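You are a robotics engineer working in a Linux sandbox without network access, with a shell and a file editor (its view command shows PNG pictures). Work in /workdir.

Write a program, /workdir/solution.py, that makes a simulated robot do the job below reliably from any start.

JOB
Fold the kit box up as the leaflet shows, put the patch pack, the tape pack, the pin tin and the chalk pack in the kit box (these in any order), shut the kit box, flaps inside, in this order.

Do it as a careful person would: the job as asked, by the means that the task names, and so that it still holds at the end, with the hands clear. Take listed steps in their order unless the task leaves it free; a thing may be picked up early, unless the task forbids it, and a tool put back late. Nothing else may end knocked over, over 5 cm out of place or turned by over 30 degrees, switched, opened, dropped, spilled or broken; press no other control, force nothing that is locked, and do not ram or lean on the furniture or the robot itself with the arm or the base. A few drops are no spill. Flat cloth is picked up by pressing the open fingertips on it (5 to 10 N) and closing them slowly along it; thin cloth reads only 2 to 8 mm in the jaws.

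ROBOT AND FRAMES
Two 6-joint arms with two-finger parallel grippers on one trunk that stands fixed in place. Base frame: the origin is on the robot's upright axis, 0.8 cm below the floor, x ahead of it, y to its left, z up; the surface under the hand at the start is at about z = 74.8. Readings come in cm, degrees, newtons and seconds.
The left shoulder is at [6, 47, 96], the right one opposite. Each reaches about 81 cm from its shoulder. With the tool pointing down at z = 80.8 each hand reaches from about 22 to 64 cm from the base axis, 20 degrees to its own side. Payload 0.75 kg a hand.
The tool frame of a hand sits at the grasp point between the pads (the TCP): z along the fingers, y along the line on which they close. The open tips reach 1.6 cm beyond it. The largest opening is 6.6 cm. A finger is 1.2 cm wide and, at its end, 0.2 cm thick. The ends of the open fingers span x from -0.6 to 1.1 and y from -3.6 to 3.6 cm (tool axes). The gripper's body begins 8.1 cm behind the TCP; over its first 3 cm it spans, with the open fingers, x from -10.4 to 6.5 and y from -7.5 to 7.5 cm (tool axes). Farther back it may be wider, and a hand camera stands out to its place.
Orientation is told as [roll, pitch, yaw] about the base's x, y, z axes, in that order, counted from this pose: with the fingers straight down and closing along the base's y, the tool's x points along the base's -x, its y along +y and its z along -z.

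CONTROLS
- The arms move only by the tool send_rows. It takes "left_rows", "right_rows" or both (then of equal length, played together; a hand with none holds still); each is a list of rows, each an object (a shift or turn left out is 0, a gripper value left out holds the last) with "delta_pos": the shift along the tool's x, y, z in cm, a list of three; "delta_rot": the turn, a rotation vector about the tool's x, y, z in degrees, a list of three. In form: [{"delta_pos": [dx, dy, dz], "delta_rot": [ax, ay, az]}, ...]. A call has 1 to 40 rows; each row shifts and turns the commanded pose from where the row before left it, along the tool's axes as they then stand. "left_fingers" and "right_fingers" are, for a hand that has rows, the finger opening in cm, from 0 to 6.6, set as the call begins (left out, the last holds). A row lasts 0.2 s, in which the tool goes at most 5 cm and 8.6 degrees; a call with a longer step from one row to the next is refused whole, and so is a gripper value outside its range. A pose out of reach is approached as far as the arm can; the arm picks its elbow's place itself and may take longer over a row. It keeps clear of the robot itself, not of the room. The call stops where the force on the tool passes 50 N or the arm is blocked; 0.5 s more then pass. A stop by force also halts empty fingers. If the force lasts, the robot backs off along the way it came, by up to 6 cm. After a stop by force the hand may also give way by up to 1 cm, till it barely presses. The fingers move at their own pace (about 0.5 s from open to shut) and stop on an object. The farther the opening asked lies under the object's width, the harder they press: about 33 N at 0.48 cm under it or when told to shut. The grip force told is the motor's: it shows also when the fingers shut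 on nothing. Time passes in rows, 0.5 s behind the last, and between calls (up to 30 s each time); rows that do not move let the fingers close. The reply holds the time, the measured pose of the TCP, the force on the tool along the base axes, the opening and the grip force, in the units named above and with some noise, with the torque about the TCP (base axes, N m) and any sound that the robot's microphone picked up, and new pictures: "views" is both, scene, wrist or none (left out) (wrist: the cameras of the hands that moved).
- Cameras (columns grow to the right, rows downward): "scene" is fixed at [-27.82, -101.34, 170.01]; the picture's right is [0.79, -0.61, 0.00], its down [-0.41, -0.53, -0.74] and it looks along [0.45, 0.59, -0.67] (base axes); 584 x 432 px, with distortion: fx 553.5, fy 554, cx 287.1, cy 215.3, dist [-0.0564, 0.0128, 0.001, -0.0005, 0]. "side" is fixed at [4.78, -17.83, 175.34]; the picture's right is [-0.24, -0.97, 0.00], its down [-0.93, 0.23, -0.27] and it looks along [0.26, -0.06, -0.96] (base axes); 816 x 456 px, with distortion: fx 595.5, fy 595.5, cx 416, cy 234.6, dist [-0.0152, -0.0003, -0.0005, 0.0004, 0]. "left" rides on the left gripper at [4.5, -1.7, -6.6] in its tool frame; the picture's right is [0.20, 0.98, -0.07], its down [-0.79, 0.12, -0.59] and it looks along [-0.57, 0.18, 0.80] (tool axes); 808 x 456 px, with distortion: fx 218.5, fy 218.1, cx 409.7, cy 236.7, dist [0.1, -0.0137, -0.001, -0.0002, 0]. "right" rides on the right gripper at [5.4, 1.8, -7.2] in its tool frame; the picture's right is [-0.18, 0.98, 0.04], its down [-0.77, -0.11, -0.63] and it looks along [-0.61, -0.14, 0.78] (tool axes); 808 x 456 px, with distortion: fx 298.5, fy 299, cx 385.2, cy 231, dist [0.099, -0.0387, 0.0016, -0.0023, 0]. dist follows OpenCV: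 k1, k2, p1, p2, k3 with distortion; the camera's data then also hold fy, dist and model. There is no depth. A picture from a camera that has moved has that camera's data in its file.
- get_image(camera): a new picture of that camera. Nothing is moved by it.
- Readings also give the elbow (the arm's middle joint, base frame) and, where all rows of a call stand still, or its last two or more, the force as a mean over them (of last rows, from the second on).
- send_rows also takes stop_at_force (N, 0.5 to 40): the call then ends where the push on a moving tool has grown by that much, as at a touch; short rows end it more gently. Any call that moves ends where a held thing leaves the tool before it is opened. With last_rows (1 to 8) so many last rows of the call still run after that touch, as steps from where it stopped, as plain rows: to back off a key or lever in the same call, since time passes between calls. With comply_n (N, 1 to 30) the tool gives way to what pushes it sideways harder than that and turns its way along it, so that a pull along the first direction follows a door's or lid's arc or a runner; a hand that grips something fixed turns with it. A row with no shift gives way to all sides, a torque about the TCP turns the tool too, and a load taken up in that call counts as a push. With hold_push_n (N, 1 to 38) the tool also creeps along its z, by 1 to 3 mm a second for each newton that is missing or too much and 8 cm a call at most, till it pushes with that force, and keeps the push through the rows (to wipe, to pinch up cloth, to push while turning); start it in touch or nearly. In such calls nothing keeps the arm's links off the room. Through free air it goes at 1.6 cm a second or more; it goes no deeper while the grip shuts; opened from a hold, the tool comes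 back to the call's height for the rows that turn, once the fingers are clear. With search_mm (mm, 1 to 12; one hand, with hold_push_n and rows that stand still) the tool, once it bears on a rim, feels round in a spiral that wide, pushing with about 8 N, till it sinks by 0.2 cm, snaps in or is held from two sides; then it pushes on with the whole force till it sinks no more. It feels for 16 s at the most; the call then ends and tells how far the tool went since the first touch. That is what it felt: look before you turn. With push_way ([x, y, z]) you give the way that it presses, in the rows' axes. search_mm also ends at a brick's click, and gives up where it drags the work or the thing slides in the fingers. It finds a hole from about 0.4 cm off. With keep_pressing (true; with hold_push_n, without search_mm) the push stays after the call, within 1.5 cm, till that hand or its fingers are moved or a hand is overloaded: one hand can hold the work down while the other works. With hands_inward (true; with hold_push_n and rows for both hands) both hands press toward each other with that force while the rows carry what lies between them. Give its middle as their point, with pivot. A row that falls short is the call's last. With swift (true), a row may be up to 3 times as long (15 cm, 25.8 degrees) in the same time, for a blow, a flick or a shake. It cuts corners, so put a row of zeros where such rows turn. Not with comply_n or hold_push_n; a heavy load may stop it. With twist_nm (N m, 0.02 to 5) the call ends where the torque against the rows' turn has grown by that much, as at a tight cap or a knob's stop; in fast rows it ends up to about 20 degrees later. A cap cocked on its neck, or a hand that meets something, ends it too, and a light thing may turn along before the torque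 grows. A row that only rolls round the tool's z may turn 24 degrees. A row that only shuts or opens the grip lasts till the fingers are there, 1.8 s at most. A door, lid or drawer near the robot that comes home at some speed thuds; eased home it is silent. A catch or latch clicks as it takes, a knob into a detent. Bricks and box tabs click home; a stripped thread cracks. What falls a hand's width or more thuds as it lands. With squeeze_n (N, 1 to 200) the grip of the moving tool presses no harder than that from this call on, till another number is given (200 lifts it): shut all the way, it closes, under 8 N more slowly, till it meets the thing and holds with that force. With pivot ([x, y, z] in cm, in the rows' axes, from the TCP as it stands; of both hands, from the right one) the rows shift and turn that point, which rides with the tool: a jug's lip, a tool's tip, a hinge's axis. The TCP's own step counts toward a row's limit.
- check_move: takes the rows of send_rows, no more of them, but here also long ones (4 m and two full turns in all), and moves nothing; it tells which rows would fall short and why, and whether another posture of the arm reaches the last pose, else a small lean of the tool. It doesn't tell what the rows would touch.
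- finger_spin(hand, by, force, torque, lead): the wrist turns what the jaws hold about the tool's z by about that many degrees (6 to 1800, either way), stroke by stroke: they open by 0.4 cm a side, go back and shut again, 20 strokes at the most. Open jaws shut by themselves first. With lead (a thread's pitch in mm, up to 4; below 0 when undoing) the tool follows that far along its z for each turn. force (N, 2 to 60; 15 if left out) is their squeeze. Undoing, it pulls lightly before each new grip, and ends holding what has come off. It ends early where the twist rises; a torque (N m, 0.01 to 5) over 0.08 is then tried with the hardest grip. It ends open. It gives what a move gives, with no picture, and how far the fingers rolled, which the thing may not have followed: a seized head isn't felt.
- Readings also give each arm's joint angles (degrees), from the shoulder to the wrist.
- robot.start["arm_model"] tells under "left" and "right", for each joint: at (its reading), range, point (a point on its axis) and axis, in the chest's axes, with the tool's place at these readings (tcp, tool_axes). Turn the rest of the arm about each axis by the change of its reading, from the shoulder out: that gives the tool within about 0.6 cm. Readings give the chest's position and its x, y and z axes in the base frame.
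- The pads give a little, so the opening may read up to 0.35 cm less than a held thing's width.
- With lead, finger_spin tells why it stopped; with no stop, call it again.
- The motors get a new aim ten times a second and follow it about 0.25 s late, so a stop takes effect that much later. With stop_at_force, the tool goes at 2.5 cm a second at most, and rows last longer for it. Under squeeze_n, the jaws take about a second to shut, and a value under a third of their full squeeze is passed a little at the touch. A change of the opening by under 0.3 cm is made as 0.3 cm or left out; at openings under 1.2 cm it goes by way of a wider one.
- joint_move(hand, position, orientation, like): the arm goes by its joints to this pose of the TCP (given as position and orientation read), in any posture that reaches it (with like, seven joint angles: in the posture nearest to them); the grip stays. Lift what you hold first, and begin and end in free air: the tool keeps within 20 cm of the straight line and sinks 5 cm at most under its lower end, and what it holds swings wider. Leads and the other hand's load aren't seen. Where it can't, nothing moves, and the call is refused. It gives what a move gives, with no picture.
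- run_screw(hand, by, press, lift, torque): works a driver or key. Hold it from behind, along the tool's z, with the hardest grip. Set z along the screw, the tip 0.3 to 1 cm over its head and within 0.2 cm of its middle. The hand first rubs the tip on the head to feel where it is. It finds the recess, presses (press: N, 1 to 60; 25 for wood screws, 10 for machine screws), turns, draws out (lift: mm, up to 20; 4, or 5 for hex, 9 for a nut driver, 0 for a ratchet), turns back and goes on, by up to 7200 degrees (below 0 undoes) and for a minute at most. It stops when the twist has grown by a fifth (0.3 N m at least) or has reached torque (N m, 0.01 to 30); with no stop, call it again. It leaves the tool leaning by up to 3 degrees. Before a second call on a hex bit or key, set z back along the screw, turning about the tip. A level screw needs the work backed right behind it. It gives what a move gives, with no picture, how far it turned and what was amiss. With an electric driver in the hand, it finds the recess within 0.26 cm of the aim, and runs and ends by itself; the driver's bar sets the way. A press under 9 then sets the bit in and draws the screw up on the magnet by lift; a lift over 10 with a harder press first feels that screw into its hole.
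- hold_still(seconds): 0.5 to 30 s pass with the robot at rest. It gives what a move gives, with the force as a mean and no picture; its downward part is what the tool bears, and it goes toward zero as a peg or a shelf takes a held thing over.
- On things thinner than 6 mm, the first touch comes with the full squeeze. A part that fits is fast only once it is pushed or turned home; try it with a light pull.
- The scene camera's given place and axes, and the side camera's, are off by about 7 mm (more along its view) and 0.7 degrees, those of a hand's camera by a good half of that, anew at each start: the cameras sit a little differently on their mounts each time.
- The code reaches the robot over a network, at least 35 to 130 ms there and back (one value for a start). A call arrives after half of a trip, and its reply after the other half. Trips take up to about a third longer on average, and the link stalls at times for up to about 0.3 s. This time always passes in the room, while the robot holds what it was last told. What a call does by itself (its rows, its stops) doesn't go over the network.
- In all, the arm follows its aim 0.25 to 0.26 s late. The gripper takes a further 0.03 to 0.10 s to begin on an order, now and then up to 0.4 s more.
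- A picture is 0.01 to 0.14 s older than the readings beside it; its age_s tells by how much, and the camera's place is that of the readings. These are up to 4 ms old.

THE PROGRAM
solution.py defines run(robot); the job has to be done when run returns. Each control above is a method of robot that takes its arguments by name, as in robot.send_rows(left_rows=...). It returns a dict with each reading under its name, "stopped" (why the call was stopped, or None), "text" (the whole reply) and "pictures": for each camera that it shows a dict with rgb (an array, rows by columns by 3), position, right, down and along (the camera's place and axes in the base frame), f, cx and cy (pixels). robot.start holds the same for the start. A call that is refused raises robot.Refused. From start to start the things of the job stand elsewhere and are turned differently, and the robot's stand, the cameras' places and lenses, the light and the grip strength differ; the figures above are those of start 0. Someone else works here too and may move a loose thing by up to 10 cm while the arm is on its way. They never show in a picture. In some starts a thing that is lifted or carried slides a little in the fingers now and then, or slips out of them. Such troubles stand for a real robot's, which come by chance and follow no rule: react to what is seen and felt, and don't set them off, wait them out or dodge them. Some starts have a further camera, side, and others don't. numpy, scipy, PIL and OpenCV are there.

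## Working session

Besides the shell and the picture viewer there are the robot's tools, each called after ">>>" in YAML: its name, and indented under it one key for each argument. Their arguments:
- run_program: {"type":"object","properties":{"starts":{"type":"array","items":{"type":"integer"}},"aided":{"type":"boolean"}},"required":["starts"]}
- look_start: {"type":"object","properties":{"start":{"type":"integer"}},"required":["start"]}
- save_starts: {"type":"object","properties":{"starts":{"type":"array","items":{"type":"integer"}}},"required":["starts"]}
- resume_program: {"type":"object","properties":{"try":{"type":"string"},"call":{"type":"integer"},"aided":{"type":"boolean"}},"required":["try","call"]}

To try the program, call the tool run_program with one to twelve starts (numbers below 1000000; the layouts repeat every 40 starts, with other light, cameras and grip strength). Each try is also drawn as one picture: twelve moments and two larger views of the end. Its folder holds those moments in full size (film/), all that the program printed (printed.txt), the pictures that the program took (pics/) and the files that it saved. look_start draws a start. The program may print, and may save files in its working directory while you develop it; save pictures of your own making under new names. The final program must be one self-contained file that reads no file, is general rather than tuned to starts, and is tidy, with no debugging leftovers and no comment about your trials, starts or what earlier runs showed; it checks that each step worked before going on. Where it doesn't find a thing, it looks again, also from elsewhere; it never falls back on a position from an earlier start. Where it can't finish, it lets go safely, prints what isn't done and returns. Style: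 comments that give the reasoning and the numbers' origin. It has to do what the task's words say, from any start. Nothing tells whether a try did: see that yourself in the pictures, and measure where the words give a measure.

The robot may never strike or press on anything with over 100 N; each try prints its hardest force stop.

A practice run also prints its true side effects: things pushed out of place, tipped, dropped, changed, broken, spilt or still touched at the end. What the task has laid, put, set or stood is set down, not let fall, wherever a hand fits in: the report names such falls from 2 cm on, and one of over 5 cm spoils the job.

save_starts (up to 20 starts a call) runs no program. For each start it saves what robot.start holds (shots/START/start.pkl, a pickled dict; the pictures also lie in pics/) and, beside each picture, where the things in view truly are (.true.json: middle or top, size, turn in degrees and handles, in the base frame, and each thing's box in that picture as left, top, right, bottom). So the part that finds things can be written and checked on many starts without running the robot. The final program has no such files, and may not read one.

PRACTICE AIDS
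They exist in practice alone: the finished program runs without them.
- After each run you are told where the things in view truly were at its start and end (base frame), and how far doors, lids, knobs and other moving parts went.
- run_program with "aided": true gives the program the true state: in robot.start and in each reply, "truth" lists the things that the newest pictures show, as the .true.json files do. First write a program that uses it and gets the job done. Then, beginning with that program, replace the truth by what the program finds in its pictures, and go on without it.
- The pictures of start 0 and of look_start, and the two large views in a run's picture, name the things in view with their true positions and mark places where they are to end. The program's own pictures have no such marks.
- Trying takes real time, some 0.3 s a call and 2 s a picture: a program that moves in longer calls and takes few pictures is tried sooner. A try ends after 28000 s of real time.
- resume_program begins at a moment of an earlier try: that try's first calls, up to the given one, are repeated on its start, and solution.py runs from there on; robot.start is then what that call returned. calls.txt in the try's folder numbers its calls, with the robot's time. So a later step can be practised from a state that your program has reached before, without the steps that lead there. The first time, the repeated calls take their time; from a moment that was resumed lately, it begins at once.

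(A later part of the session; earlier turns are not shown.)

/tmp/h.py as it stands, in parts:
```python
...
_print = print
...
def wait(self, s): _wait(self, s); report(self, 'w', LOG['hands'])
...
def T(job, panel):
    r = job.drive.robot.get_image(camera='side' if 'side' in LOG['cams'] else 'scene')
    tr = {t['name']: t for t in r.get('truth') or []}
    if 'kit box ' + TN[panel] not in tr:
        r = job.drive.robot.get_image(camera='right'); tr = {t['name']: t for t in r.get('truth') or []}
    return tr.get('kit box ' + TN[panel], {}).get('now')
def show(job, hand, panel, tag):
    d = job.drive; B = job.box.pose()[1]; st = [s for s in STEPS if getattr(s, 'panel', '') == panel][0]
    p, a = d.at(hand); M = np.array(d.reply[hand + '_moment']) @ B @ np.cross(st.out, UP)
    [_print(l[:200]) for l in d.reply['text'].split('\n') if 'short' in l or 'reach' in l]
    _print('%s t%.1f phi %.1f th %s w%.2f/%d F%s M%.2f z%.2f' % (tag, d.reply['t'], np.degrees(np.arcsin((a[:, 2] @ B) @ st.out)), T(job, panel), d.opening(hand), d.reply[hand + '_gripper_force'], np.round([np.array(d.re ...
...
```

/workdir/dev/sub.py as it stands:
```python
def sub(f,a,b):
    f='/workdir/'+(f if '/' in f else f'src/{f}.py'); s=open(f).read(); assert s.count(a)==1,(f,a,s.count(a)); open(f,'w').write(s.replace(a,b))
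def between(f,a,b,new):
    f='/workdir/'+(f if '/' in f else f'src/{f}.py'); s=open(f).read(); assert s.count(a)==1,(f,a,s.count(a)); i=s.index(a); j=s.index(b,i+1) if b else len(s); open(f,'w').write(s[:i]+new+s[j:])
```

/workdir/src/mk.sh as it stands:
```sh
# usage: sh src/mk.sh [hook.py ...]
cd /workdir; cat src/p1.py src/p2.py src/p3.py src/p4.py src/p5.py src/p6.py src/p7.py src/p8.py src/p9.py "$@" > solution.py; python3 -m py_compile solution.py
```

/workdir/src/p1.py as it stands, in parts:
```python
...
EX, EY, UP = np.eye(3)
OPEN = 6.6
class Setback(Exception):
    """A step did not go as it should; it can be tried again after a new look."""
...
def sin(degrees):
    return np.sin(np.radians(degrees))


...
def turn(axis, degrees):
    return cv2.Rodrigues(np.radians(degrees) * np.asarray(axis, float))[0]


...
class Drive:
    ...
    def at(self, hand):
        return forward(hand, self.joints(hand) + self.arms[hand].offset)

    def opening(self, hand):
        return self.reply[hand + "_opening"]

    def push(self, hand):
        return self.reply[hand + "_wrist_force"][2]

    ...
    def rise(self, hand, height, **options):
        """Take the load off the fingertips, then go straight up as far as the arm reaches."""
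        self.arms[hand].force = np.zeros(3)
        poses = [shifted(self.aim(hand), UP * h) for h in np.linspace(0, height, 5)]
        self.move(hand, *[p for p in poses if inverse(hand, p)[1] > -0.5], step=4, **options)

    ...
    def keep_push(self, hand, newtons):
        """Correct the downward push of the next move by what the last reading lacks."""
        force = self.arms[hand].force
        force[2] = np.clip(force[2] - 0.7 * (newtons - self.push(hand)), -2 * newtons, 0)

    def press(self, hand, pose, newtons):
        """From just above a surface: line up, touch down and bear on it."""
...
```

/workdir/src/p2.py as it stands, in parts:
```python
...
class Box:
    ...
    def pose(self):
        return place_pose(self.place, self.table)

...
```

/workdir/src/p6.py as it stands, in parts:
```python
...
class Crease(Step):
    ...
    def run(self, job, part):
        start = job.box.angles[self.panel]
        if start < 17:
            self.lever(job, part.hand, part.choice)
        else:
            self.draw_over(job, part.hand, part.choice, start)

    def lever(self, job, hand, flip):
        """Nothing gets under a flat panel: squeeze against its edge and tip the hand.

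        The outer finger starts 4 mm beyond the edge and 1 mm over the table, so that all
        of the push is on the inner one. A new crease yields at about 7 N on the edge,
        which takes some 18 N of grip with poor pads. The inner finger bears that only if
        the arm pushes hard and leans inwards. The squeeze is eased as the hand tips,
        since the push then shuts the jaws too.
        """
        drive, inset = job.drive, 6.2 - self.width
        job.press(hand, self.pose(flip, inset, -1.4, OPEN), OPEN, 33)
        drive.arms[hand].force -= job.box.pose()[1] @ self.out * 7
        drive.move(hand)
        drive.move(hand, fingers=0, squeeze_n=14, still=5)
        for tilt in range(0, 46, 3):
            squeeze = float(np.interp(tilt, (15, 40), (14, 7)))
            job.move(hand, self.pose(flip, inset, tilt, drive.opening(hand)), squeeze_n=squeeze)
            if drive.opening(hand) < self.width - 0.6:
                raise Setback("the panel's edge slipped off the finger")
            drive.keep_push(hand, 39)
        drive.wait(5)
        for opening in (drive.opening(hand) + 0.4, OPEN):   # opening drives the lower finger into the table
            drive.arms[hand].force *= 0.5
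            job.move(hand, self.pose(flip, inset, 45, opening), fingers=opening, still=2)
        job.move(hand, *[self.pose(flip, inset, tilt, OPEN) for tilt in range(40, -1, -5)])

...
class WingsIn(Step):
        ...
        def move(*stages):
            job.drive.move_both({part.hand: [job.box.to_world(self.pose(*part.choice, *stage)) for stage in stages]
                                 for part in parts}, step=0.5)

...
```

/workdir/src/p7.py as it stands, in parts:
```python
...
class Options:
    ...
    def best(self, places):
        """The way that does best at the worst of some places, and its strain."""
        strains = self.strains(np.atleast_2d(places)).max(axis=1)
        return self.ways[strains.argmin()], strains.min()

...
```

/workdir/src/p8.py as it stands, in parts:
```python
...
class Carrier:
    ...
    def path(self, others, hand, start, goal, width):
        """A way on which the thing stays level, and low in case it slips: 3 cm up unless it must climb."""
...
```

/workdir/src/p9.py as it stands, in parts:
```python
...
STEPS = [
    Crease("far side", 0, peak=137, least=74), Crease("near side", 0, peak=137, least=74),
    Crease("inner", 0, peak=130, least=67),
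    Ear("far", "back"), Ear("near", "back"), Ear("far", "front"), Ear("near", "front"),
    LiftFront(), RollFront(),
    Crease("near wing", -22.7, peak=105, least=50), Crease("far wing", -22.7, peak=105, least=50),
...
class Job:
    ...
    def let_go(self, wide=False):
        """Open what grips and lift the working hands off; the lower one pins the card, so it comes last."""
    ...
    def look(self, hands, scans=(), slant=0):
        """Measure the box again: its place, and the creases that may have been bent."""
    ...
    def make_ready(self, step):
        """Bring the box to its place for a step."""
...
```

```bash
cd /workdir && cat src/p9.py
```

```text
# ---------------------------------------------------------------- the job

# The leaflet's order. The sides stop at 135 degrees and the inner wall at 125; the wings are
# left springy so that they will grip the side walls; the tuck flap has to end past square.
STEPS = [
    Crease("far side", 0, peak=137, least=74), Crease("near side", 0, peak=137, least=74),
    Crease("inner", 0, peak=130, least=67),
    Ear("far", "back"), Ear("near", "back"), Ear("far", "front"), Ear("near", "front"),
    LiftFront(), RollFront(),
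    Crease("near wing", -22.7, peak=105, least=50), Crease("far wing", -22.7, peak=105, least=50),
    Crease("tuck", 0, peak=172, least=96), RaiseLid(),
    # Front row first: its things are held along Y, where the back row would be in the fingers' way.
    Pack("tape pack", (-2.75, 2.9, 0)), Pack("pin tin", (4.5, 2.6, 0)),
    Pack("patch pack", (-3.0, -3.0, 0)), Pack("chalk pack", (3.7, -3.3, 90)),
    WingsIn(), Shut()]

# Fingertip x and y, tilt and heading of views that cover both arms' reach, from above the leaflet's top.
OVERVIEW = {"left": ((27, 5, 0, -10), (38, 12, 18, -20), (40, 30, 18, 0), (27, 33, 0, 10)),
            "right": ((27, -10, 0, 10), (38, -15, 18, 0), (40, -45, 12, -15), (27, -55, 0, -15), (27, -33, 0, 0))}


class Job:
    """Goes through the steps, with a look at the box after each."""

    def __init__(self, robot):
        self.drive, self.scene = Drive(robot), Scene()
        self.box, self.pilot = self.scene.box, Pilot(self.drive, self.scene)
        self.planner, self.doubted = None, None
        self.left_to_do, self.fetched = list(STEPS), []

    # ---- what the steps are made of

    def move(self, hand, *poses, **options):
        self.drive.move(hand, *map(self.box.to_world, poses), **options)

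    def approach(self, hand, pose, fingers, height=None):
        """Go above a pose, clear of the walls, and make sure that the box is still where it was."""
        above = shifted(pose, UP * (height or 9 - pose[0][2]))
        self.pilot.make_room(hand)
        view = self.pilot.view_from(hand, self.box.to_world(above), fingers)
        self.pilot.at_work.add(hand)
        self.check_place(view)
        return view

    def check_place(self, view):
        """A close view can mislead: once a full look has borne the place out, it is not doubted again."""
        if self.doubted is None or norm(self.doubted[:2] - self.box.place[:2]) > 1.5:
            if seems_moved(view, self.box):
                self.doubted = self.box.place
                raise Setback("the box seems to have been moved")

    def press(self, hand, pose, fingers, newtons):
        self.approach(hand, pose, fingers)
        self.drive.press(hand, self.box.to_world(pose), newtons)

    def pinch(self, hand, pose, newtons):
        self.move(hand, shifted(pose, -pose[1][:, 2] * 4.5), pose)
        self.drive.settle(hand)
        self.drive.move(hand, fingers=0, squeeze_n=newtons, still=6)
        if self.drive.opening(hand) < 0.1:
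            raise Setback(f"the {hand} hand shut on nothing")

    def let_go(self, wide=False):
        """Open what grips and lift the working hands off; the lower one pins the card, so it comes last."""
        drive = self.drive
        for hand in sorted(self.pilot.at_work, key=lambda h: -drive.at(h)[0][2]):
            for _ in range(3):
                try:
                    grips = drive.arms[hand].shut or drive.reply[hand + "_gripper_force"] > 3
                    if drive.opening(hand) > 0.1 and (grips or wide):
                        drive.arms[hand].force *= 0.3
                        drive.move(hand, fingers=OPEN if wide else drive.opening(hand) + 2, still=2)
                    drive.rise(hand, max(2, self.box.table + (14 if wide else 9) - drive.aim(hand)[0][2]))
                    break
                except Setback as setback:
                    print(f"  while letting go, {setback}")
        self.pilot.at_work.clear()

    # ---- looking

    def overview(self, shift=(0, 0, 0)):
        poses = {hand: [(np.array([x, y, 110.0]) + shift, leaning(heading, tilt, heading))
                        for x, y, tilt, heading in OVERVIEW[hand]] for hand in HANDS}
        return [view for hand in HANDS for view in self.pilot.views_from(hand, poses[hand])]

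    def calibrated_views(self):
        """Find the blank and calibrate both arms on it; None if its outline does not fit them all."""
        for arm in self.drive.arms.values():
            arm.offset, arm.mount = np.zeros(6), camera_mount(self.drive.robot.start, arm.hand)
        self.scene.room, self.scene.things = None, {}
        views = self.overview()
        self.box.place = np.array([38.0, -15, 0])   # middle of the search: the right arm's half of the table
        search_place([view for view in views if view.arm.hand == "right"], self.box, 24, 60)
        calibrate(views, self.box, self.drive.arms.values())
        self.scene.map(views)
        near = UP * np.array([[10], [17], [24]])
        for hand, y, count in (("right", -16, 3), ("right", 2, 7), ("left", 5, 8)):
            poses = self.pilot.viewpoints(hand, carried_by(self.box.pose(), EY * y)[0], near)
            views += self.pilot.views_from(hand, most_varied(hand, poses, count))
        return views if calibrate(views, self.box, self.drive.arms.values()) > 0.55 else None

    def survey(self):
        """Calibrate, find the things, map the table and plan where to work."""
        views = self.calibrated_views() or self.calibrated_views()
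        if not views:
            raise Setback("the flat blank was not found in the pictures")
        self.scene.find(views)
        for name in SIZES:
            if name not in self.scene.things:
                self.look_for(name)
        self.scene.map(views)
        # The blank is best moved by a standing wall: begin with the side that can be folded where it lies.
        self.left_to_do[:2] = sorted(STEPS[:2], key=lambda side: Options(
            self.scene.room, side.roles(self.box.angles), self.box.angles, side.peak).best(self.box.place)[1])
        self.planner = Planner(self.scene, self.left_to_do)

    def views_of(self, target, hands, distance=27, slant=0):
        """A view of a point by each hand named, each from another side, and `slant` to 35 degrees more off plumb."""
        views, sights = [], []
        for hand in hands:
            arm = self.drive.arms[hand]
            above_fingertips = carried_by(arm.mount, np.array([0, -0.31, 1]) * distance)   # as the picture has it
            poses = self.pilot.viewpoints(hand, target, above_fingertips)
            if poses:
                ways = np.array([unit(target - point - axes @ arm.mount[0]) for point, axes in poses])
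                costs = np.array([norm(inverse(hand, pose)[0] - arm.q) for pose in poses])
                off_plumb = np.degrees(np.arccos(-ways[:, 2]))
                costs += 0.14 * np.abs(off_plumb - np.clip(off_plumb, slant, slant + 35))
                costs += sum(15 * np.maximum(0, ways @ sight - cos(45)) for sight in sights)
                views += self.pilot.views_from(hand, [poses[costs.argmin()]])
                sights.append(ways[costs.argmin()])
        return views

    def look(self, hands, scans=(), slant=0):
        """Measure the box again: its place, and the creases that may have been bent."""
        box, cloud = self.box, folded_edges(self.box.angles)[0]
        panels = [name for scan in scans for name in scan] or ["floor"]
        middles = [cloud[EDGE_PANEL == list(PANELS).index(name)].mean(axis=0) for name in panels]
        target = carried_by(box.pose(), 0.75 * np.mean(middles, axis=0))[0]
        before = box.place, dict(box.angles)
        outcomes = [(0, *before)]
        for cameras, distance, reaches, enough in (((list(hands) * 2)[:2], 27, [2.5], 0.45),
                                                   (("right", "left", "right"), 27, [2.5, 6, 13], 0.35),
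                                                   (("left", "right", "left", "right"), 38, [6, 13, 20], 0.3)):
            views = self.views_of(target, cameras, distance, slant)
            for reach in reaches if views else ():
                box.place, box.angles = before[0], dict(before[1])
                outcomes.append((track(views, box, scans, reach) - reach / 200, box.place, box.angles))
            share, box.place, box.angles = max(outcomes, key=lambda outcome: outcome[0])
            if share > enough:
                return views
        box.place, box.angles = before
        raise Setback("the box is not to be made out in the pictures")

    def look_for(self, name):
        """A thing is not where it was: look round that spot, then over the whole table."""
        last = self.scene.things.get(name)
        if last and self.scene.find(self.views_of(last.middle, HANDS), name, within=15):
            return
        if not any(self.scene.find(self.overview(shift), name) for shift in ((0, 0, 0), (2, 7, -3))):
            raise Setback(f"the {name} is nowhere to be seen")

    # ---- doing

    def clear_ground(self, step, places, lane):
        """Set aside what is in a step's way. Far things are fetched early, while no lid stands before them."""
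        now, later = (self.planner.needed_ground(steps, places) for steps in ([step], self.left_to_do))
        for name, thing in sorted(self.scene.things.items(), key=lambda item: -item[1].middle[1]):
            in_the_way = (np.ptp(lane, axis=0).any() and self.planner.moving().covers(lane, thing).any()
                          or step.peak and self.planner.options[step].covers(places[:1], thing).any())
            if in_the_way or reach_down("left", thing.middle) < -1.5 and self.fetched.count(name) < 3:
                print(f"  setting the {name} aside")
                self.fetched.append(name)
                try:
                    set_aside(self, name, now, later)
                except Setback as setback:
                    if in_the_way:
                        raise
                    print(f"  {setback}")
                self.let_go()

    def make_ready(self, step):
        """Bring the box to its place for a step."""
        places = self.planner.places(self.left_to_do)
        lane = np.linspace(self.box.place, places[0], 8)
        self.clear_ground(step, places, lane)
        if np.ptp(lane, axis=0).any():
            print(f"  moving the box to {places[0].tolist()}")
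            (grip,), _ = self.planner.moving().best(lane)
            self.move_box(grip, lane)
            self.let_go()
            self.look([grip.hand])

    def move_box(self, grip, lane):
        hand, pose, drive = grip.hand, grip.poses[0], self.drive
        if grip.choice == "pinch":
            self.approach(hand, pose, 3.5)
            self.pinch(hand, pose, 25)
        else:
            self.press(hand, pose, OPEN, 14)
        path = []
        for self.box.place in lane:
            path.append(self.box.to_world(pose))
        if grip.choice == "pinch":   # 3 mm up, so that the soft arm never bears on the table
            drive.move(hand, *[shifted(p, UP * 0.3) for p in path], path[-1], step=1, degrees=3)
            return
        for goal in path[1:]:        # friction holds the soft arm back; aim ahead by as much
            drive.keep_push(hand, 14)
            drive.move(hand, shifted(goal, (drive.aim(hand)[0] - drive.at(hand)[0]) * (1, 1, 0)), step=0.6)
        drive.move(hand, path[-1])

    def carry_out(self, step):
        """Repeat a step till a look shows it done; each extra round is judged a little more mildly."""
        self.doubted = None
        for attempt in range(step.rounds + 4):
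            hands, went_well = HANDS, False
            try:
                self.make_ready(step)
                parts, _ = self.planner.options[step].best(self.box.place)
                hands = [part.hand for part in parts]
                step.run(self, *parts)
                went_well = True
            except Setback as setback:
                print(f"  {setback}")
            if went_well:
                self.box.angles.update(step.result)
            if self.pilot.at_work or not went_well:
                self.let_go(step.may_unfold)
                self.look(hands, step.scans, step.slant)
            if step.shortfall(self.scene) <= 2 * max(0, attempt + 1 - step.rounds) and (went_well or step.result):
                return
        raise Setback(f"{step.name} did not succeed")

    def run(self):
        self.survey()
        while self.left_to_do:
            print(self.left_to_do[0].name)
            self.carry_out(self.left_to_do[0])
            self.left_to_do.pop(0)


def run(robot):
    job = Job(robot)
    try:
        job.run()
        print("The kit box is folded, packed and shut.")
    except Exception as trouble:   # whatever it is, the hands have to let go
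        print(f"Stopped: {trouble}. Not done: {'; '.join(step.name for step in job.left_to_do)}.")
    job.let_go()
    for hand in HANDS:
        try:
            job.pilot.park(hand)
        except Setback as setback:
            print(f"The {hand} hand stays where it is: {setback}.")
```

```bash
cd /workdir && sed -n 1,40p src/p2.py && cat > /tmp/l.py <<'EOF'
def LAB(job, self, hand, flip):
    self = [s for s in STEPS if s.name.endswith('near wing')][0]
    (part,), st = job.planner.options[self].best(job.box.place); hand, flip = part.hand, part.choice
    drive = job.drive
    S = lambda tag: show(job, hand, self.panel, tag)
    for t0, sq, span, lean in ((-1.4, 14, 6.2, 7), (-2.6, 14, 6.2, 7), (-3.4, 14, 6.2, 7), (-1.4, 19, 6.2, 7), (-2.6, 19, 6.2, 7)):
        inset = span - self.width
        try:
            job.press(hand, self.pose(flip, inset, t0, OPEN), OPEN, 33)
            drive.arms[hand].force -= job.box.pose()[1] @ self.out * lean
            drive.move(hand)
            drive.move(hand, fingers=0, squeeze_n=sq, still=5); S('== t0 %.1f S%d sq' % (t0, sq))
            tl = list(np.arange(t0 + 1.5, 13, 1.5)); slipped = False
            for i, tilt in enumerate(tl):
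                job.move(hand, self.pose(flip, inset, tilt, drive.opening(hand)))
                if i % 2: S('  m')
                drive.keep_push(hand, 39)
                if drive.opening(hand) < self.width - 0.6: slipped = True; _print('  slip at', tilt); break
            if not slipped:
                job.move(hand, *[self.pose(flip, inset, t, drive.opening(hand)) for t in (9, 6, 3, 0)])
            drive.arms[hand].force *= 0
            drive.move(hand)
            job.let_go()
            job.look([hand], self.scans)
        except Setback as e: _print(e)
EOF
cat dev/hook.py dev/lab1.py /tmp/l.py > /tmp/h.py; sh src/mk.sh /tmp/o.py /tmp/h.py
```

```text
# ---------------------------------------------------------------- the box

CARD = 0.3   # thickness; every crease turns about the middle of it
WALL = 5.3   # height of all four walls

# A panel hangs on its parent by a crease that lies `at` cm from the middle in direction
# `out`. The outlines are the die-cut of the flat blank, measured in top views.
Panel = namedtuple("Panel", "parent out at width outline")


def die_cut():
    def mirrored(*half):
        return list(half) + [(-x, y) for x, y in half[::-1]]

    panels = {
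        "floor": Panel(None, EY, 0, 0, mirrored((8.65, -8.16), (8.65, 8.16))),
        "front": Panel("floor", EY, 8.16, WALL, mirrored((8.7, 8.16), (8.7, 13.46))),
        "rim": Panel("front", EY, 13.46, 0.68, mirrored((8.4, 13.46), (8.4, 14.14))),
        "inner": Panel("rim", EY, 14.14, 5.06, mirrored((8.4, 14.14), (8.05, 19.2))),
        "back": Panel("floor", -EY, 8.16, WALL, mirrored((8.55, -13.45), (8.55, -8.16))),
        "lid": Panel("back", -EY, 13.45, 15.35, mirrored((8.2, -28.8), (8.2, -13.45))),
        "tuck": Panel("lid", -EY, 28.8, 4.5, mirrored((6.5, -33.3), (7.6, -28.8)))}
    ear = [(8.95, 7.85), (13.75, 7.85), (13.75, 11.9), (12.7, 13.8), (8.95, 13.8)]
    wing = [(8.2, -14.1), (9.0, -14.4), (10.2, -15.4), (11.5, -17.1), (12.6, -19.0),
            (12.6, -26.4), (8.2, -28.1)]
    side = [(8.65, -7.85), (13.95, -7.85), (13.95, 7.85), (8.65, 7.85)]
    tab = [(3.1, 19.2), (6.4, 19.2), (6.3, 19.5), (3.2, 19.5)]
    for name, s in (("far", 1), ("near", -1)):
        wall = name + " side"
        panels[wall] = Panel("floor", s * EX, 8.65, WALL, np.multiply(side, (s, 1)))
        panels[name + " front ear"] = Panel(wall, EY, 7.81, 6.0, np.multiply(ear, (s, 1)))
        panels[name + " back ear"] = Panel(wall, -EY, 7.81, 6.0, np.multiply(ear, (s, -1)))
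        panels[name + " wing"] = Panel("lid", s * EX, 8.2, 4.4, np.multiply(wing, (s, 1)))
        panels[name + " tab"] = Panel("inner", EY, 19.2, 0.3, np.multiply(tab, (s, 1)))
    return panels


PANELS = die_cut()
```

>>> resume_program:
  try: "070_start125"
  call: 635
  aided: true

```text
start 125: the program ran to its end; ended at 1541 s after 140 calls; force stops 4, the hardest at 62 N; side effects: none; picture: runs/073_start125/film.png
truly, at the start (base frame, cm): kit box middle [42.7, -12.5, 75.1], turned 160.0 degrees; patch pack middle [47.2, 18.7, 75.9], turned 76.0 degrees; kit box inside top [42.6, -12.6, 75.3], turned 160.0 degrees; tape pack middle [53.5, 31.0, 75.8], turned -157.0 degrees; pin tin middle [38.8, 21.2, 76.0], turned -86.0 degrees; chalk pack middle [37.7, 10.1, 75.8], turned 64.0 degrees; side wall middle [38.3, 38.9, 81.2], turned -66.0 degrees; kit box right side middle [32.0, -8.6, 75.1], turned to -0.0 degrees (shut 90.0, open 0.0); kit box right back ear middle [28.4, -18.7, 75.1], turned to 0.0 degrees (shut 90.0, open 0.0); side wall middle [35.8, 44.4, 81.2], turned -66.0 degrees; kit box right front ear middle [35.7, 1.5, 75.1], turned to -0.0 degrees (shut 90.0, open 0.0); slotted block middle [37.0, 41.7, 76.2], turned -66.0 degrees; kit box inner wall middle [48.4, 3.3, 75.1], turned to -0.0 degrees (shut 90.0, open 0.0); kit box back wall middle [39.0, -22.6, 75.1], turned to -0.0 degrees (shut 90.0, open 0.0); kit box wall top middle [47.4, 0.5, 75.1], turned to -0.0 degrees (shut 90.0, open 0.0); kit box right lid wing middle [25.8, -29.2, 75.1], turned to 0.0 degrees (shut 90.0, open 0.0)
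truly, at the end (base frame, cm): kit box middle [43.2, -0.2, 75.1], turned 172.0 degrees; patch pack middle [48.1, 22.8, 75.9], turned -120.0 degrees; kit box inside top [43.2, -0.3, 75.3], turned 172.0 degrees; tape pack middle [53.5, 31.0, 75.8], turned -157.0 degrees; pin tin middle [38.8, 21.2, 76.0], turned -86.0 degrees; chalk pack middle [28.0, 18.9, 75.8], turned -30.0 degrees; kit box right lid wing middle [30.3, -20.1, 75.4], turned to 7.8 degrees (shut 90.0, open 0.0); kit box lid middle [40.4, -21.1, 75.1], turned to 0.0 degrees (shut 90.0, open 0.0); kit box lid flap middle [39.1, -30.8, 75.1], turned to 0.2 degrees (shut 90.0, open 0.0); kit box right back ear middle [36.5, -7.0, 77.8], turned to 92.9 degrees (shut 90.0, open 0.0); kit box back wall middle [41.8, -10.9, 75.1], turned to -0.0 degrees (shut 90.0, open 0.0); kit box left lid wing middle [50.5, -22.8, 75.1], turned to 0.4 degrees (shut 90.0, open 0.0); kit box left back ear middle [47.9, -8.5, 77.8], turned to 94.2 degrees (shut 90.0, open 0.0); kit box right side middle [34.7, 1.0, 77.8], turned to 89.7 degrees (shut 90.0, open 0.0); side wall middle [35.8, 44.4, 81.2], turned -66.0 degrees; side wall middle [38.3, 38.9, 81.2], turned -66.0 degrees
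truly, parts that move: kit box right side turns from 90 (shut) to 0 (open) degrees: -0 at the start, -0 to 89.7 on the way, 89.7 at the end; kit box right back ear turns from 90 (shut) to 0 (open) degrees: 0 at the start, 0 to 93 on the way, 92.9 at the end; kit box right front ear turns from 90 (shut) to 0 (open) degrees: -0 at the start, -0 to 89.6 on the way, 89.6 at the end; kit box inner wall turns from 90 (shut) to 0 (open) degrees: -0 at the start, -0 to 86.5 on the way, 86.5 at the end; kit box back wall turns from 90 (shut) to 0 (open) degrees: -0 at the start, -0.1 to -0 on the way, -0 at the end; kit box wall top turns from 90 (shut) to 0 (open) degrees: -0 at the start, -0 to 92.7 on the way, 92.7 at the end; kit box right lid wing turns from 90 (shut) to 0 (open) degrees: 0 at the start, 0 to 24.2 on the way, 7.8 at the end; kit box front wall turns from 90 (shut) to 0 (open) degrees: 89.5 at the start, 89.5 to 89.5 on the way, 89.5 at the end
 -1.4 S14 sq t1413.8 phi -1.7 th 0.0 w6.16/13 F[ 9 28] M-0.67 z0.11
  m t1415.4 phi 1.2 th 4.2 w6.16/12 F[10 32] M-0.98 z0.28
  m t1417.0 phi 3.8 th 7.7 w6.14/12 F[12 36] M-1.12 z0.42
  m t1418.6 phi 7.0 th 12.1 w6.08/13 F[13 39] M-1.15 z0.58
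  m t1420.8 phi 9.2 th 0.1 w3.04/0 F[ 1 32] M-0.37 z0.49
  slip at 10.6
== t0 -2.6 S14 sq t1450.6 phi -2.7 th 0.1 w5.82/11 F[10 28] M-0.32 z0.05
  m t1452.7 phi 0.1 th 3.8 w5.80/13 F[11 32] M-0.93 z0.22
  m t1454.5 phi 2.9 th 7.5 w5.77/13 F[12 37] M-1.05 z0.36
  m t1456.2 phi 5.8 th 11.0 w5.77/12 F[12 37] M-1.10 z0.50
  m t1457.8 phi 8.8 th 15.1 w5.72/12 F[12 37] M-1.08 z0.65
  m t1460.0 phi 11.5 th 18.9 w5.67/13 F[12 40] M-1.06 z0.80
the move was stopped in row 2 (right hand): the force on the tool passed its limit at 58 N (the readings are from after the stop); the commanded pose is now the measured one
== t0 -3.4 S14 sq t1476.0 phi -3.2 th 3.7 w4.86/11 F[11 39] M0.50 z0.05
  m t1477.7 phi -0.2 th 7.0 w4.86/11 F[18 38] M-0.82 z0.20
  m t1479.5 phi 2.8 th 10.3 w4.84/14 F[18 35] M-0.79 z0.32
  m t1481.1 phi 5.7 th 13.6 w4.81/13 F[16 37] M-0.81 z0.44
  m t1482.8 phi 8.8 th 17.1 w4.81/13 F[18 39] M-0.81 z0.58
  m t1484.4 phi 11.6 th 20.3 w4.78/13 F[17 40] M-0.74 z0.71
the move was stopped in row 3 (right hand): the force on the tool passed its limit at 57 N (the readings are from after the stop); the commanded pose is now the measured one
== t0 -1.4 S19 sq t1501.0 phi -1.8 th 5.2 w5.82/14 F[10 32] M-0.83 z0.11
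  m t1503.7 phi 1.3 th 9.4 w5.59/16 F[12 34] M-0.83 z0.26
  m t1505.3 phi 4.0 th 12.9 w5.56/15 F[13 35] M-1.00 z0.40
  m t1507.5 phi 7.4 th 16.6 w5.15/15 F[15 40] M-0.90 z0.56
  m t1509.2 phi 10.3 th 19.9 w4.99/15 F[18 42] M-0.89 z0.67
the move was stopped in row 2 (right hand): the force on the tool passed its limit at 62 N (the readings are from after the stop); the commanded pose is now the measured one
== t0 -2.6 S19 sq t1526.8 phi -2.7 th 6.2 w5.59/15 F[ 7 33] M-0.83 z0.08
  m t1529.0 phi 0.3 th 10.2 w5.25/15 F[12 35] M-0.86 z0.21
  m t1531.1 phi 3.2 th 13.7 w5.23/16 F[13 38] M-0.90 z0.35
  m t1532.9 phi 6.5 th 17.7 w5.12/16 F[15 41] M-0.91 z0.50
  m t1535.0 phi 9.0 th 20.3 w4.91/15 F[16 42] M-0.93 z0.59
  m t1537.2 phi 12.4 th 24.2 w4.86/16 F[17 41] M-0.82 z0.75
the move was stopped in row 2 (right hand): the force on the tool passed its limit at 58 N (the readings are from after the stop); the commanded pose is now the measured one
end t1541.1 phi 12.3 th 7.8 w6.60/0 F[ 1 -3] M-0.06 z8.71
sim 1541 real 159
```

```bash
cd /workdir && cat > /tmp/e.py <<'EOF'
import sys; sys.path.insert(0,'dev')
from sub import *
between('p6','    def lever(self, job, hand, flip):','        drive.wait(5)\n        for opening in','''    def feel_table(self, job, hand, flip, inset):
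        """Dip the outer finger till the table takes a part of the push, which shows in the moment."""
        axis, moments = job.box.pose()[1] @ np.cross(self.out, UP), []
        for tilt in np.arange(-0.7, -4.3, -0.35):
            job.move(hand, self.pose(flip, inset, tilt, OPEN))
            moments.append(job.drive.reply[hand + "_moment"] @ axis)
            if moments[-1] > min(moments) + 0.5:
                break
        return tilt

    def lever(self, job, hand, flip, grip):
        """Nothing gets under a flat panel: squeeze against its edge and tip the hand.

        The outer finger starts 4 mm beyond the edge and just off the table: its pad has to
        cover all of the edge, while all of the push stays on the inner one. A new crease
        yields at about 6 N on the edge, which takes some 17 N of grip with poor pads. The
        inner finger bears that only if the arm pushes hard and leans inwards. The squeeze
        is eased as the hand tips, since the push then shuts the jaws too.
        """
        drive, inset = job.drive, 6.2 - self.width
        job.press(hand, self.pose(flip, inset, -0.3, OPEN), OPEN, 33)
        start = self.feel_table(job, hand, flip, inset) + 0.4
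        drive.arms[hand].force -= job.box.pose()[1] @ self.out * 7
        job.move(hand, self.pose(flip, inset, start, OPEN))
        drive.move(hand, fingers=0, squeeze_n=9, still=5)
        for tilt in (start + 1.5, *range(2, 46, 3)):
            squeeze = float(np.interp(tilt, (-1, 5, 15, 40), (9, grip, grip, 7)))
            job.move(hand, self.pose(flip, inset, tilt, drive.opening(hand)), squeeze_n=squeeze)
            if drive.opening(hand) < self.width - 0.6:
                drive.rise(hand, 3)
                raise Setback("the panel's edge slipped off the finger")
            drive.keep_push(hand, 37)
''')
sub('p6','self.lever(job, part.hand, part.choice)','self.lever(job, part.hand, part.choice, 14)')
EOF
python3 /tmp/e.py; sed -n '/def feel_table/,/def strokes/p' src/p6.py | tail -12
cat > /tmp/l.py <<'EOF'
def LAB(job, self, hand, flip):
    drive = job.drive
    for nm, grip in (('near wing', 14), ('far wing', 14), ('tuck', 14)):
        self = [s for s in STEPS if s.name.endswith(nm)][0]
        job.left_to_do = STEPS[STEPS.index(self):]
        try:
            job.make_ready(self)
            (part,), st = job.planner.options[self].best(job.box.place); hand, flip = part.hand, part.choice
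            mv = job.move; out = []
            def m2(h, *p, **o):
                mv(h, *p, **o); B = job.box.pose()[1]; a = drive.at(h)[1]
                out.append('%.1f:w%.2f/%d,F%d,M%.1f' % (np.degrees(np.arcsin((a[:, 2] @ B) @ self.out)), drive.opening(h), drive.reply[h + '_gripper_force'], drive.push(h), np.array(drive.reply[h + '_moment']) @ B @ np.cross(self.out, UP)))
            job.move = m2
            self.lever(job, hand, flip, grip)
        except Setback as e: _print(e)
        job.move = mv
        _print(nm, hand, ' '.join(out[:19]))
        job.let_go(); job.look([hand], self.scans); _print('->', T(job, self.panel))
EOF
cat dev/hook.py dev/lab1.py /tmp/l.py > /tmp/h.py; sh src/mk.sh /tmp/o.py /tmp/h.py
```

```text
            job.move(hand, self.pose(flip, inset, tilt, drive.opening(hand)), squeeze_n=squeeze)
            if drive.opening(hand) < self.width - 0.6:
                drive.rise(hand, 3)
                raise Setback("the panel's edge slipped off the finger")
            drive.keep_push(hand, 37)
        drive.wait(5)
        for opening in (drive.opening(hand) + 0.4, OPEN):   # opening drives the lower finger into the table
            drive.arms[hand].force *= 0.5
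            job.move(hand, self.pose(flip, inset, 45, opening), fingers=opening, still=2)
        job.move(hand, *[self.pose(flip, inset, tilt, OPEN) for tilt in range(40, -1, -5)])

    def strokes(self, start, inset):
```

>>> resume_program:
  try: "070_start125"
  call: 635
  aided: true

```text
start 125: the program ran to its end; ended at 1529 s after 102 calls; force stops 0; side effects: none; picture: runs/074_start125/film.png
truly, at the start (base frame, cm): kit box middle [42.7, -12.5, 75.1], turned 160.0 degrees; patch pack middle [47.2, 18.7, 75.9], turned 76.0 degrees; kit box inside top [42.6, -12.6, 75.3], turned 160.0 degrees; tape pack middle [53.5, 31.0, 75.8], turned -157.0 degrees; pin tin middle [38.8, 21.2, 76.0], turned -86.0 degrees; chalk pack middle [37.7, 10.1, 75.8], turned 64.0 degrees; side wall middle [38.3, 38.9, 81.2], turned -66.0 degrees; kit box right side middle [32.0, -8.6, 75.1], turned to -0.0 degrees (shut 90.0, open 0.0); kit box right back ear middle [28.4, -18.7, 75.1], turned to 0.0 degrees (shut 90.0, open 0.0); side wall middle [35.8, 44.4, 81.2], turned -66.0 degrees; kit box right front ear middle [35.7, 1.5, 75.1], turned to -0.0 degrees (shut 90.0, open 0.0); slotted block middle [37.0, 41.7, 76.2], turned -66.0 degrees; kit box inner wall middle [48.4, 3.3, 75.1], turned to -0.0 degrees (shut 90.0, open 0.0); kit box back wall middle [39.0, -22.6, 75.1], turned to -0.0 degrees (shut 90.0, open 0.0); kit box wall top middle [47.4, 0.5, 75.1], turned to -0.0 degrees (shut 90.0, open 0.0); kit box right lid wing middle [25.8, -29.2, 75.1], turned to 0.0 degrees (shut 90.0, open 0.0)
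truly, at the end (base frame, cm): kit box middle [43.1, -0.2, 75.1], turned 172.0 degrees; patch pack middle [48.1, 22.8, 75.9], turned -120.0 degrees; kit box inside top [43.1, -0.4, 75.3], turned 172.0 degrees; tape pack middle [53.5, 31.0, 75.8], turned -157.0 degrees; pin tin middle [38.8, 21.2, 76.0], turned -86.0 degrees; chalk pack middle [28.0, 18.9, 75.8], turned -30.0 degrees; kit box right lid wing middle [30.0, -20.0, 75.1], turned to 0.1 degrees (shut 90.0, open 0.0); kit box right back ear middle [36.3, -7.0, 77.8], turned to 93.0 degrees (shut 90.0, open 0.0); kit box lid middle [40.2, -21.1, 75.1], turned to 0.0 degrees (shut 90.0, open 0.0); kit box back wall middle [41.6, -10.9, 75.1], turned to -0.0 degrees (shut 90.0, open 0.0); kit box lid flap middle [38.8, -30.9, 75.3], turned to 6.1 degrees (shut 90.0, open 0.0); kit box left back ear middle [47.7, -8.5, 77.8], turned to 94.2 degrees (shut 90.0, open 0.0); kit box right side middle [34.5, 1.0, 77.8], turned to 89.7 degrees (shut 90.0, open 0.0); kit box left lid wing middle [50.2, -22.9, 75.2], turned to 2.1 degrees (shut 90.0, open 0.0); side wall middle [35.8, 44.4, 81.2], turned -66.0 degrees; side wall middle [38.3, 38.9, 81.2], turned -66.0 degrees
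truly, parts that move: kit box right side turns from 90 (shut) to 0 (open) degrees: -0 at the start, -0 to 89.7 on the way, 89.7 at the end; kit box right back ear turns from 90 (shut) to 0 (open) degrees: 0 at the start, 0 to 93 on the way, 93 at the end; kit box right front ear turns from 90 (shut) to 0 (open) degrees: -0 at the start, -0 to 89.6 on the way, 89.6 at the end; kit box inner wall turns from 90 (shut) to 0 (open) degrees: -0 at the start, -0 to 86.5 on the way, 86.5 at the end; kit box back wall turns from 90 (shut) to 0 (open) degrees: -0 at the start, -0.1 to -0 on the way, -0 at the end; kit box wall top turns from 90 (shut) to 0 (open) degrees: -0 at the start, -0 to 92.7 on the way, 92.7 at the end; kit box right lid wing turns from 90 (shut) to 0 (open) degrees: 0 at the start, 0 to 13.3 on the way, 0.1 at the end; kit box front wall turns from 90 (shut) to 0 (open) degrees: 89.5 at the start, 89.5 to 89.5 on the way, 89.5 at the end
the panel's edge slipped off the finger
near wing right -0.4:w6.53/0,F28,M-0.8 -1.1:w6.50/0,F35,M-1.0 -1.1:w6.50/0,F36,M-1.1 -1.8:w6.50/0,F41,M-1.3 -1.8:w6.50/0,F40,M-1.3 -2.2:w6.50/0,F38,M-1.2 -2.4:w6.50/0,F40,M-0.5 -2.4:w6.50/0,F33,M-0.7 -1.5:w6.24/7,F29,M-1.0 1.3:w6.24/11,F31,M-1.0 4.3:w6.19/13,F34,M-1.1 7.2:w6.16/12,F36,M-1.1 9.7:w3.69/0,F25,M-0.5
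-> 0.1
the panel's edge slipped off the finger
far wing right -0.4:w6.55/0,F31,M-0.8 -0.9:w6.55/0,F30,M-0.8 -1.0:w6.55/0,F29,M-0.8 -1.6:w6.53/0,F30,M-0.8 -1.7:w6.55/0,F30,M-0.8 -2.3:w6.55/0,F29,M0.5 -2.3:w6.55/0,F35,M0.6 -1.3:w6.11/7,F41,M-1.3 1.4:w6.08/11,F37,M-1.3 4.3:w6.06/13,F36,M-1.3 7.1:w6.03/13,F37,M-1.3 10.2:w6.01/12,F38,M-1.3 11.8:w0.08/1,F31,M-0.2
-> 2.1
the panel's edge slipped off the finger
tuck right -0.9:w6.53/0,F23,M-0.7 -0.9:w6.53/0,F24,M-0.7 -1.3:w6.50/0,F33,M-1.0 -1.7:w6.50/0,F30,M-1.0 -1.9:w6.50/0,F32,M-0.9 -2.2:w6.50/0,F32,M-1.0 -2.3:w6.50/0,F32,M-0.9 -2.7:w6.55/0,F36,M1.4 -2.6:w6.58/1,F30,M1.1 -1.6:w6.11/8,F26,M-0.8 1.4:w6.08/11,F31,M-0.9 4.5:w6.06/13,F32,M-0.8 7.2:w6.03/12,F32,M-1.0 10.1:w6.01/11,F36,M-0.9 13.4:w5.80/11,F35,M-0.8 16.2:w5.67/11,F37,M-0.9 18.5:w2.42/0,F25,M-0.1
-> 6.1
end t1528.0 phi -35.0 th 0.1 w6.58/0 F[-1 -2] M0.04 z16.42
sim 1528 real 110
```

```bash
cd /workdir && cat > /tmp/e.py <<'EOF'
import sys; sys.path.insert(0,'dev')
from sub import *
between('p6','    def feel_table(self','        drive.wait(5)\n        for opening in','''    def lever(self, job, hand, flip, grip, lean=7, push=37, roll=0):
        drive, inset = job.drive, 6.2 - self.width
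        job.press(hand, self.pose(flip, inset, -1.4, OPEN), OPEN, 33)
        drive.arms[hand].force -= job.box.pose()[1] @ self.out * lean
        drive.move(hand)
        drive.move(hand, fingers=0, squeeze_n=12, still=5)
        for tilt in (*range(0, 18, 2), *range(18, 46, 3)):
            squeeze = float(np.interp(tilt, (0, 8, 15, 40), (12, grip, grip, 7)))
            p, a = self.pose(flip, inset, tilt, drive.opening(hand))
            r = np.interp(tilt, (0, 6, 18, 33), (0, roll, roll, 0))
            job.move(hand, (p + UP * 0.6 * abs(sin(r)), a @ turn(EY, r)), squeeze_n=squeeze, degrees=3)
            if drive.opening(hand) < self.width - 0.6:
                drive.rise(hand, 3)
                raise Setback("the panel's edge slipped off the finger")
            drive.keep_push(hand, push)
''')
EOF
python3 /tmp/e.py
python3 - <<'EOF'
s=open('/tmp/l.py').read()
s=s.replace("(('near wing', 14), ('far wing', 14), ('tuck', 14))","(('near wing', (21, 11, 39)), ('far wing', (14, 7, 37, 22)), ('tuck', (21, 11, 39)))").replace("flip, grip)","flip, *grip)").replace("out[:19]","out[:14]")
open('/tmp/l.py','w').write(s)
EOF
cat dev/hook.py dev/lab1.py /tmp/l.py > /tmp/h.py; sh src/mk.sh /tmp/o.py /tmp/h.py
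```

```text
(no output)
```

>>> resume_program:
  try: "070_start125"
  call: 635
  aided: true

```text
start 125: the program ran to its end; ended at 1520 s after 86 calls; force stops 0; side effects: none; picture: runs/075_start125/film.png
truly, at the start (base frame, cm): kit box middle [42.7, -12.5, 75.1], turned 160.0 degrees; patch pack middle [47.2, 18.7, 75.9], turned 76.0 degrees; kit box inside top [42.6, -12.6, 75.3], turned 160.0 degrees; tape pack middle [53.5, 31.0, 75.8], turned -157.0 degrees; pin tin middle [38.8, 21.2, 76.0], turned -86.0 degrees; chalk pack middle [37.7, 10.1, 75.8], turned 64.0 degrees; side wall middle [38.3, 38.9, 81.2], turned -66.0 degrees; kit box right side middle [32.0, -8.6, 75.1], turned to -0.0 degrees (shut 90.0, open 0.0); kit box right back ear middle [28.4, -18.7, 75.1], turned to 0.0 degrees (shut 90.0, open 0.0); side wall middle [35.8, 44.4, 81.2], turned -66.0 degrees; kit box right front ear middle [35.7, 1.5, 75.1], turned to -0.0 degrees (shut 90.0, open 0.0); slotted block middle [37.0, 41.7, 76.2], turned -66.0 degrees; kit box inner wall middle [48.4, 3.3, 75.1], turned to -0.0 degrees (shut 90.0, open 0.0); kit box back wall middle [39.0, -22.6, 75.1], turned to -0.0 degrees (shut 90.0, open 0.0); kit box wall top middle [47.4, 0.5, 75.1], turned to -0.0 degrees (shut 90.0, open 0.0); kit box right lid wing middle [25.8, -29.2, 75.1], turned to 0.0 degrees (shut 90.0, open 0.0)
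truly, at the end (base frame, cm): kit box middle [43.1, -0.2, 75.1], turned 172.0 degrees; patch pack middle [48.1, 22.8, 75.9], turned -120.0 degrees; kit box inside top [43.1, -0.4, 75.3], turned 172.0 degrees; tape pack middle [53.5, 31.0, 75.8], turned -157.0 degrees; pin tin middle [38.8, 21.2, 76.0], turned -86.0 degrees; chalk pack middle [28.0, 18.9, 75.8], turned -30.0 degrees; kit box right lid wing middle [30.0, -20.0, 75.1], turned to 0.2 degrees (shut 90.0, open 0.0); kit box right back ear middle [36.4, -7.0, 77.8], turned to 93.0 degrees (shut 90.0, open 0.0); kit box lid middle [40.2, -21.1, 75.1], turned to 0.0 degrees (shut 90.0, open 0.0); kit box back wall middle [41.6, -10.9, 75.1], turned to -0.0 degrees (shut 90.0, open 0.0); kit box lid flap middle [38.8, -30.8, 75.2], turned to 2.1 degrees (shut 90.0, open 0.0); kit box left back ear middle [47.7, -8.5, 77.8], turned to 94.2 degrees (shut 90.0, open 0.0); kit box right side middle [34.5, 1.0, 77.8], turned to 89.7 degrees (shut 90.0, open 0.0); kit box left lid wing middle [50.3, -22.9, 75.1], turned to 0.2 degrees (shut 90.0, open 0.0); side wall middle [35.8, 44.4, 81.2], turned -66.0 degrees; side wall middle [38.3, 38.9, 81.2], turned -66.0 degrees
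truly, parts that move: kit box right side turns from 90 (shut) to 0 (open) degrees: -0 at the start, -0 to 89.7 on the way, 89.7 at the end; kit box right back ear turns from 90 (shut) to 0 (open) degrees: 0 at the start, 0 to 93 on the way, 93 at the end; kit box right front ear turns from 90 (shut) to 0 (open) degrees: -0 at the start, -0 to 89.6 on the way, 89.6 at the end; kit box inner wall turns from 90 (shut) to 0 (open) degrees: -0 at the start, -0 to 86.5 on the way, 86.5 at the end; kit box back wall turns from 90 (shut) to 0 (open) degrees: -0 at the start, -0.1 to -0 on the way, -0 at the end; kit box wall top turns from 90 (shut) to 0 (open) degrees: -0 at the start, -0 to 92.7 on the way, 92.7 at the end; kit box right lid wing turns from 90 (shut) to 0 (open) degrees: 0 at the start, 0 to 14.8 on the way, 0.2 at the end; kit box front wall turns from 90 (shut) to 0 (open) degrees: 89.5 at the start, 89.5 to 89.5 on the way, 89.5 at the end
the panel's edge slipped off the finger
near wing right -0.7:w6.29/11,F26,M-0.8 1.3:w6.29/13,F31,M-1.0 3.1:w6.21/15,F33,M-1.0 5.2:w6.19/15,F35,M-1.1 7.4:w5.93/15,F40,M-0.9 8.9:w5.88/16,F40,M-1.1 10.2:w1.77/0,F26,M-0.1
-> 0.2
the panel's edge slipped off the finger
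far wing right -0.8:w6.37/10,F35,M-1.3 1.5:w6.34/10,F27,M-0.7 3.1:w6.34/11,F31,M-0.9 4.3:w6.32/14,F33,M-0.9 5.7:w6.29/13,F43,M-1.5 7.5:w6.29/13,F39,M-1.4 8.2:w2.16/1,F41,M-0.6
-> 0.2
the panel's edge slipped off the finger
tuck right -0.6:w6.03/10,F27,M-0.8 1.3:w6.03/14,F32,M-0.9 3.4:w5.98/16,F35,M-1.0 5.2:w5.98/15,F36,M-1.0 7.1:w5.95/15,F38,M-1.0 8.9:w5.88/15,F39,M-1.0 11.1:w5.80/15,F38,M-0.8 12.3:w0.96/0,F26,M-0.0
-> 2.1
end t1519.1 phi -34.8 th 0.2 w6.58/0 F[-1 -1] M-0.01 z16.47
sim 1519 real 98
```

```bash
cd /workdir && cat > /tmp/e.py <<'EOF'
import sys; sys.path.insert(0,'dev')
from sub import *
between('p6','    def lever(self','        drive.wait(5)\n        for opening in','''    def lever(self, job, hand, flip, grip, lean=7, push=37):
        drive, inset = job.drive, 6.2 - self.width
        job.press(hand, self.pose(flip, inset, -1, OPEN), OPEN, 30)
        drive.arms[hand].force -= job.box.pose()[1] @ self.out * lean
        drive.move(hand)
        drive.move(hand, fingers=0, squeeze_n=6, still=6)
        for tilt in (-2.4, -3.6, -2.4, -1, *range(1, 18, 2), *range(18, 46, 3)):
            squeeze = float(np.interp(tilt, (-2, 1, 7, 15, 40), (6, 11, grip, grip, 7)))
            job.move(hand, self.pose(flip, inset, tilt, drive.opening(hand)), squeeze_n=squeeze)
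            if drive.opening(hand) < self.width - 0.6:
                drive.rise(hand, 3)
                raise Setback("the panel's edge slipped off the finger")
            drive.keep_push(hand, push if tilt > -2 else 30)
''')
EOF
python3 /tmp/e.py
python3 - <<'EOF'
s=open('/tmp/l.py').read()
s=s.replace("(('near wing', (21, 11, 39)), ('far wing', (14, 7, 37, 22)), ('tuck', (21, 11, 39)))","(('near wing', (15,)), ('far wing', (15,)), ('tuck', (15,)))").replace("out[:14]","out[:22]")
open('/tmp/l.py','w').write(s)
EOF
cat dev/hook.py dev/lab1.py /tmp/l.py > /tmp/h.py; sh src/mk.sh /tmp/o.py /tmp/h.py
```

```text
(no output)
```

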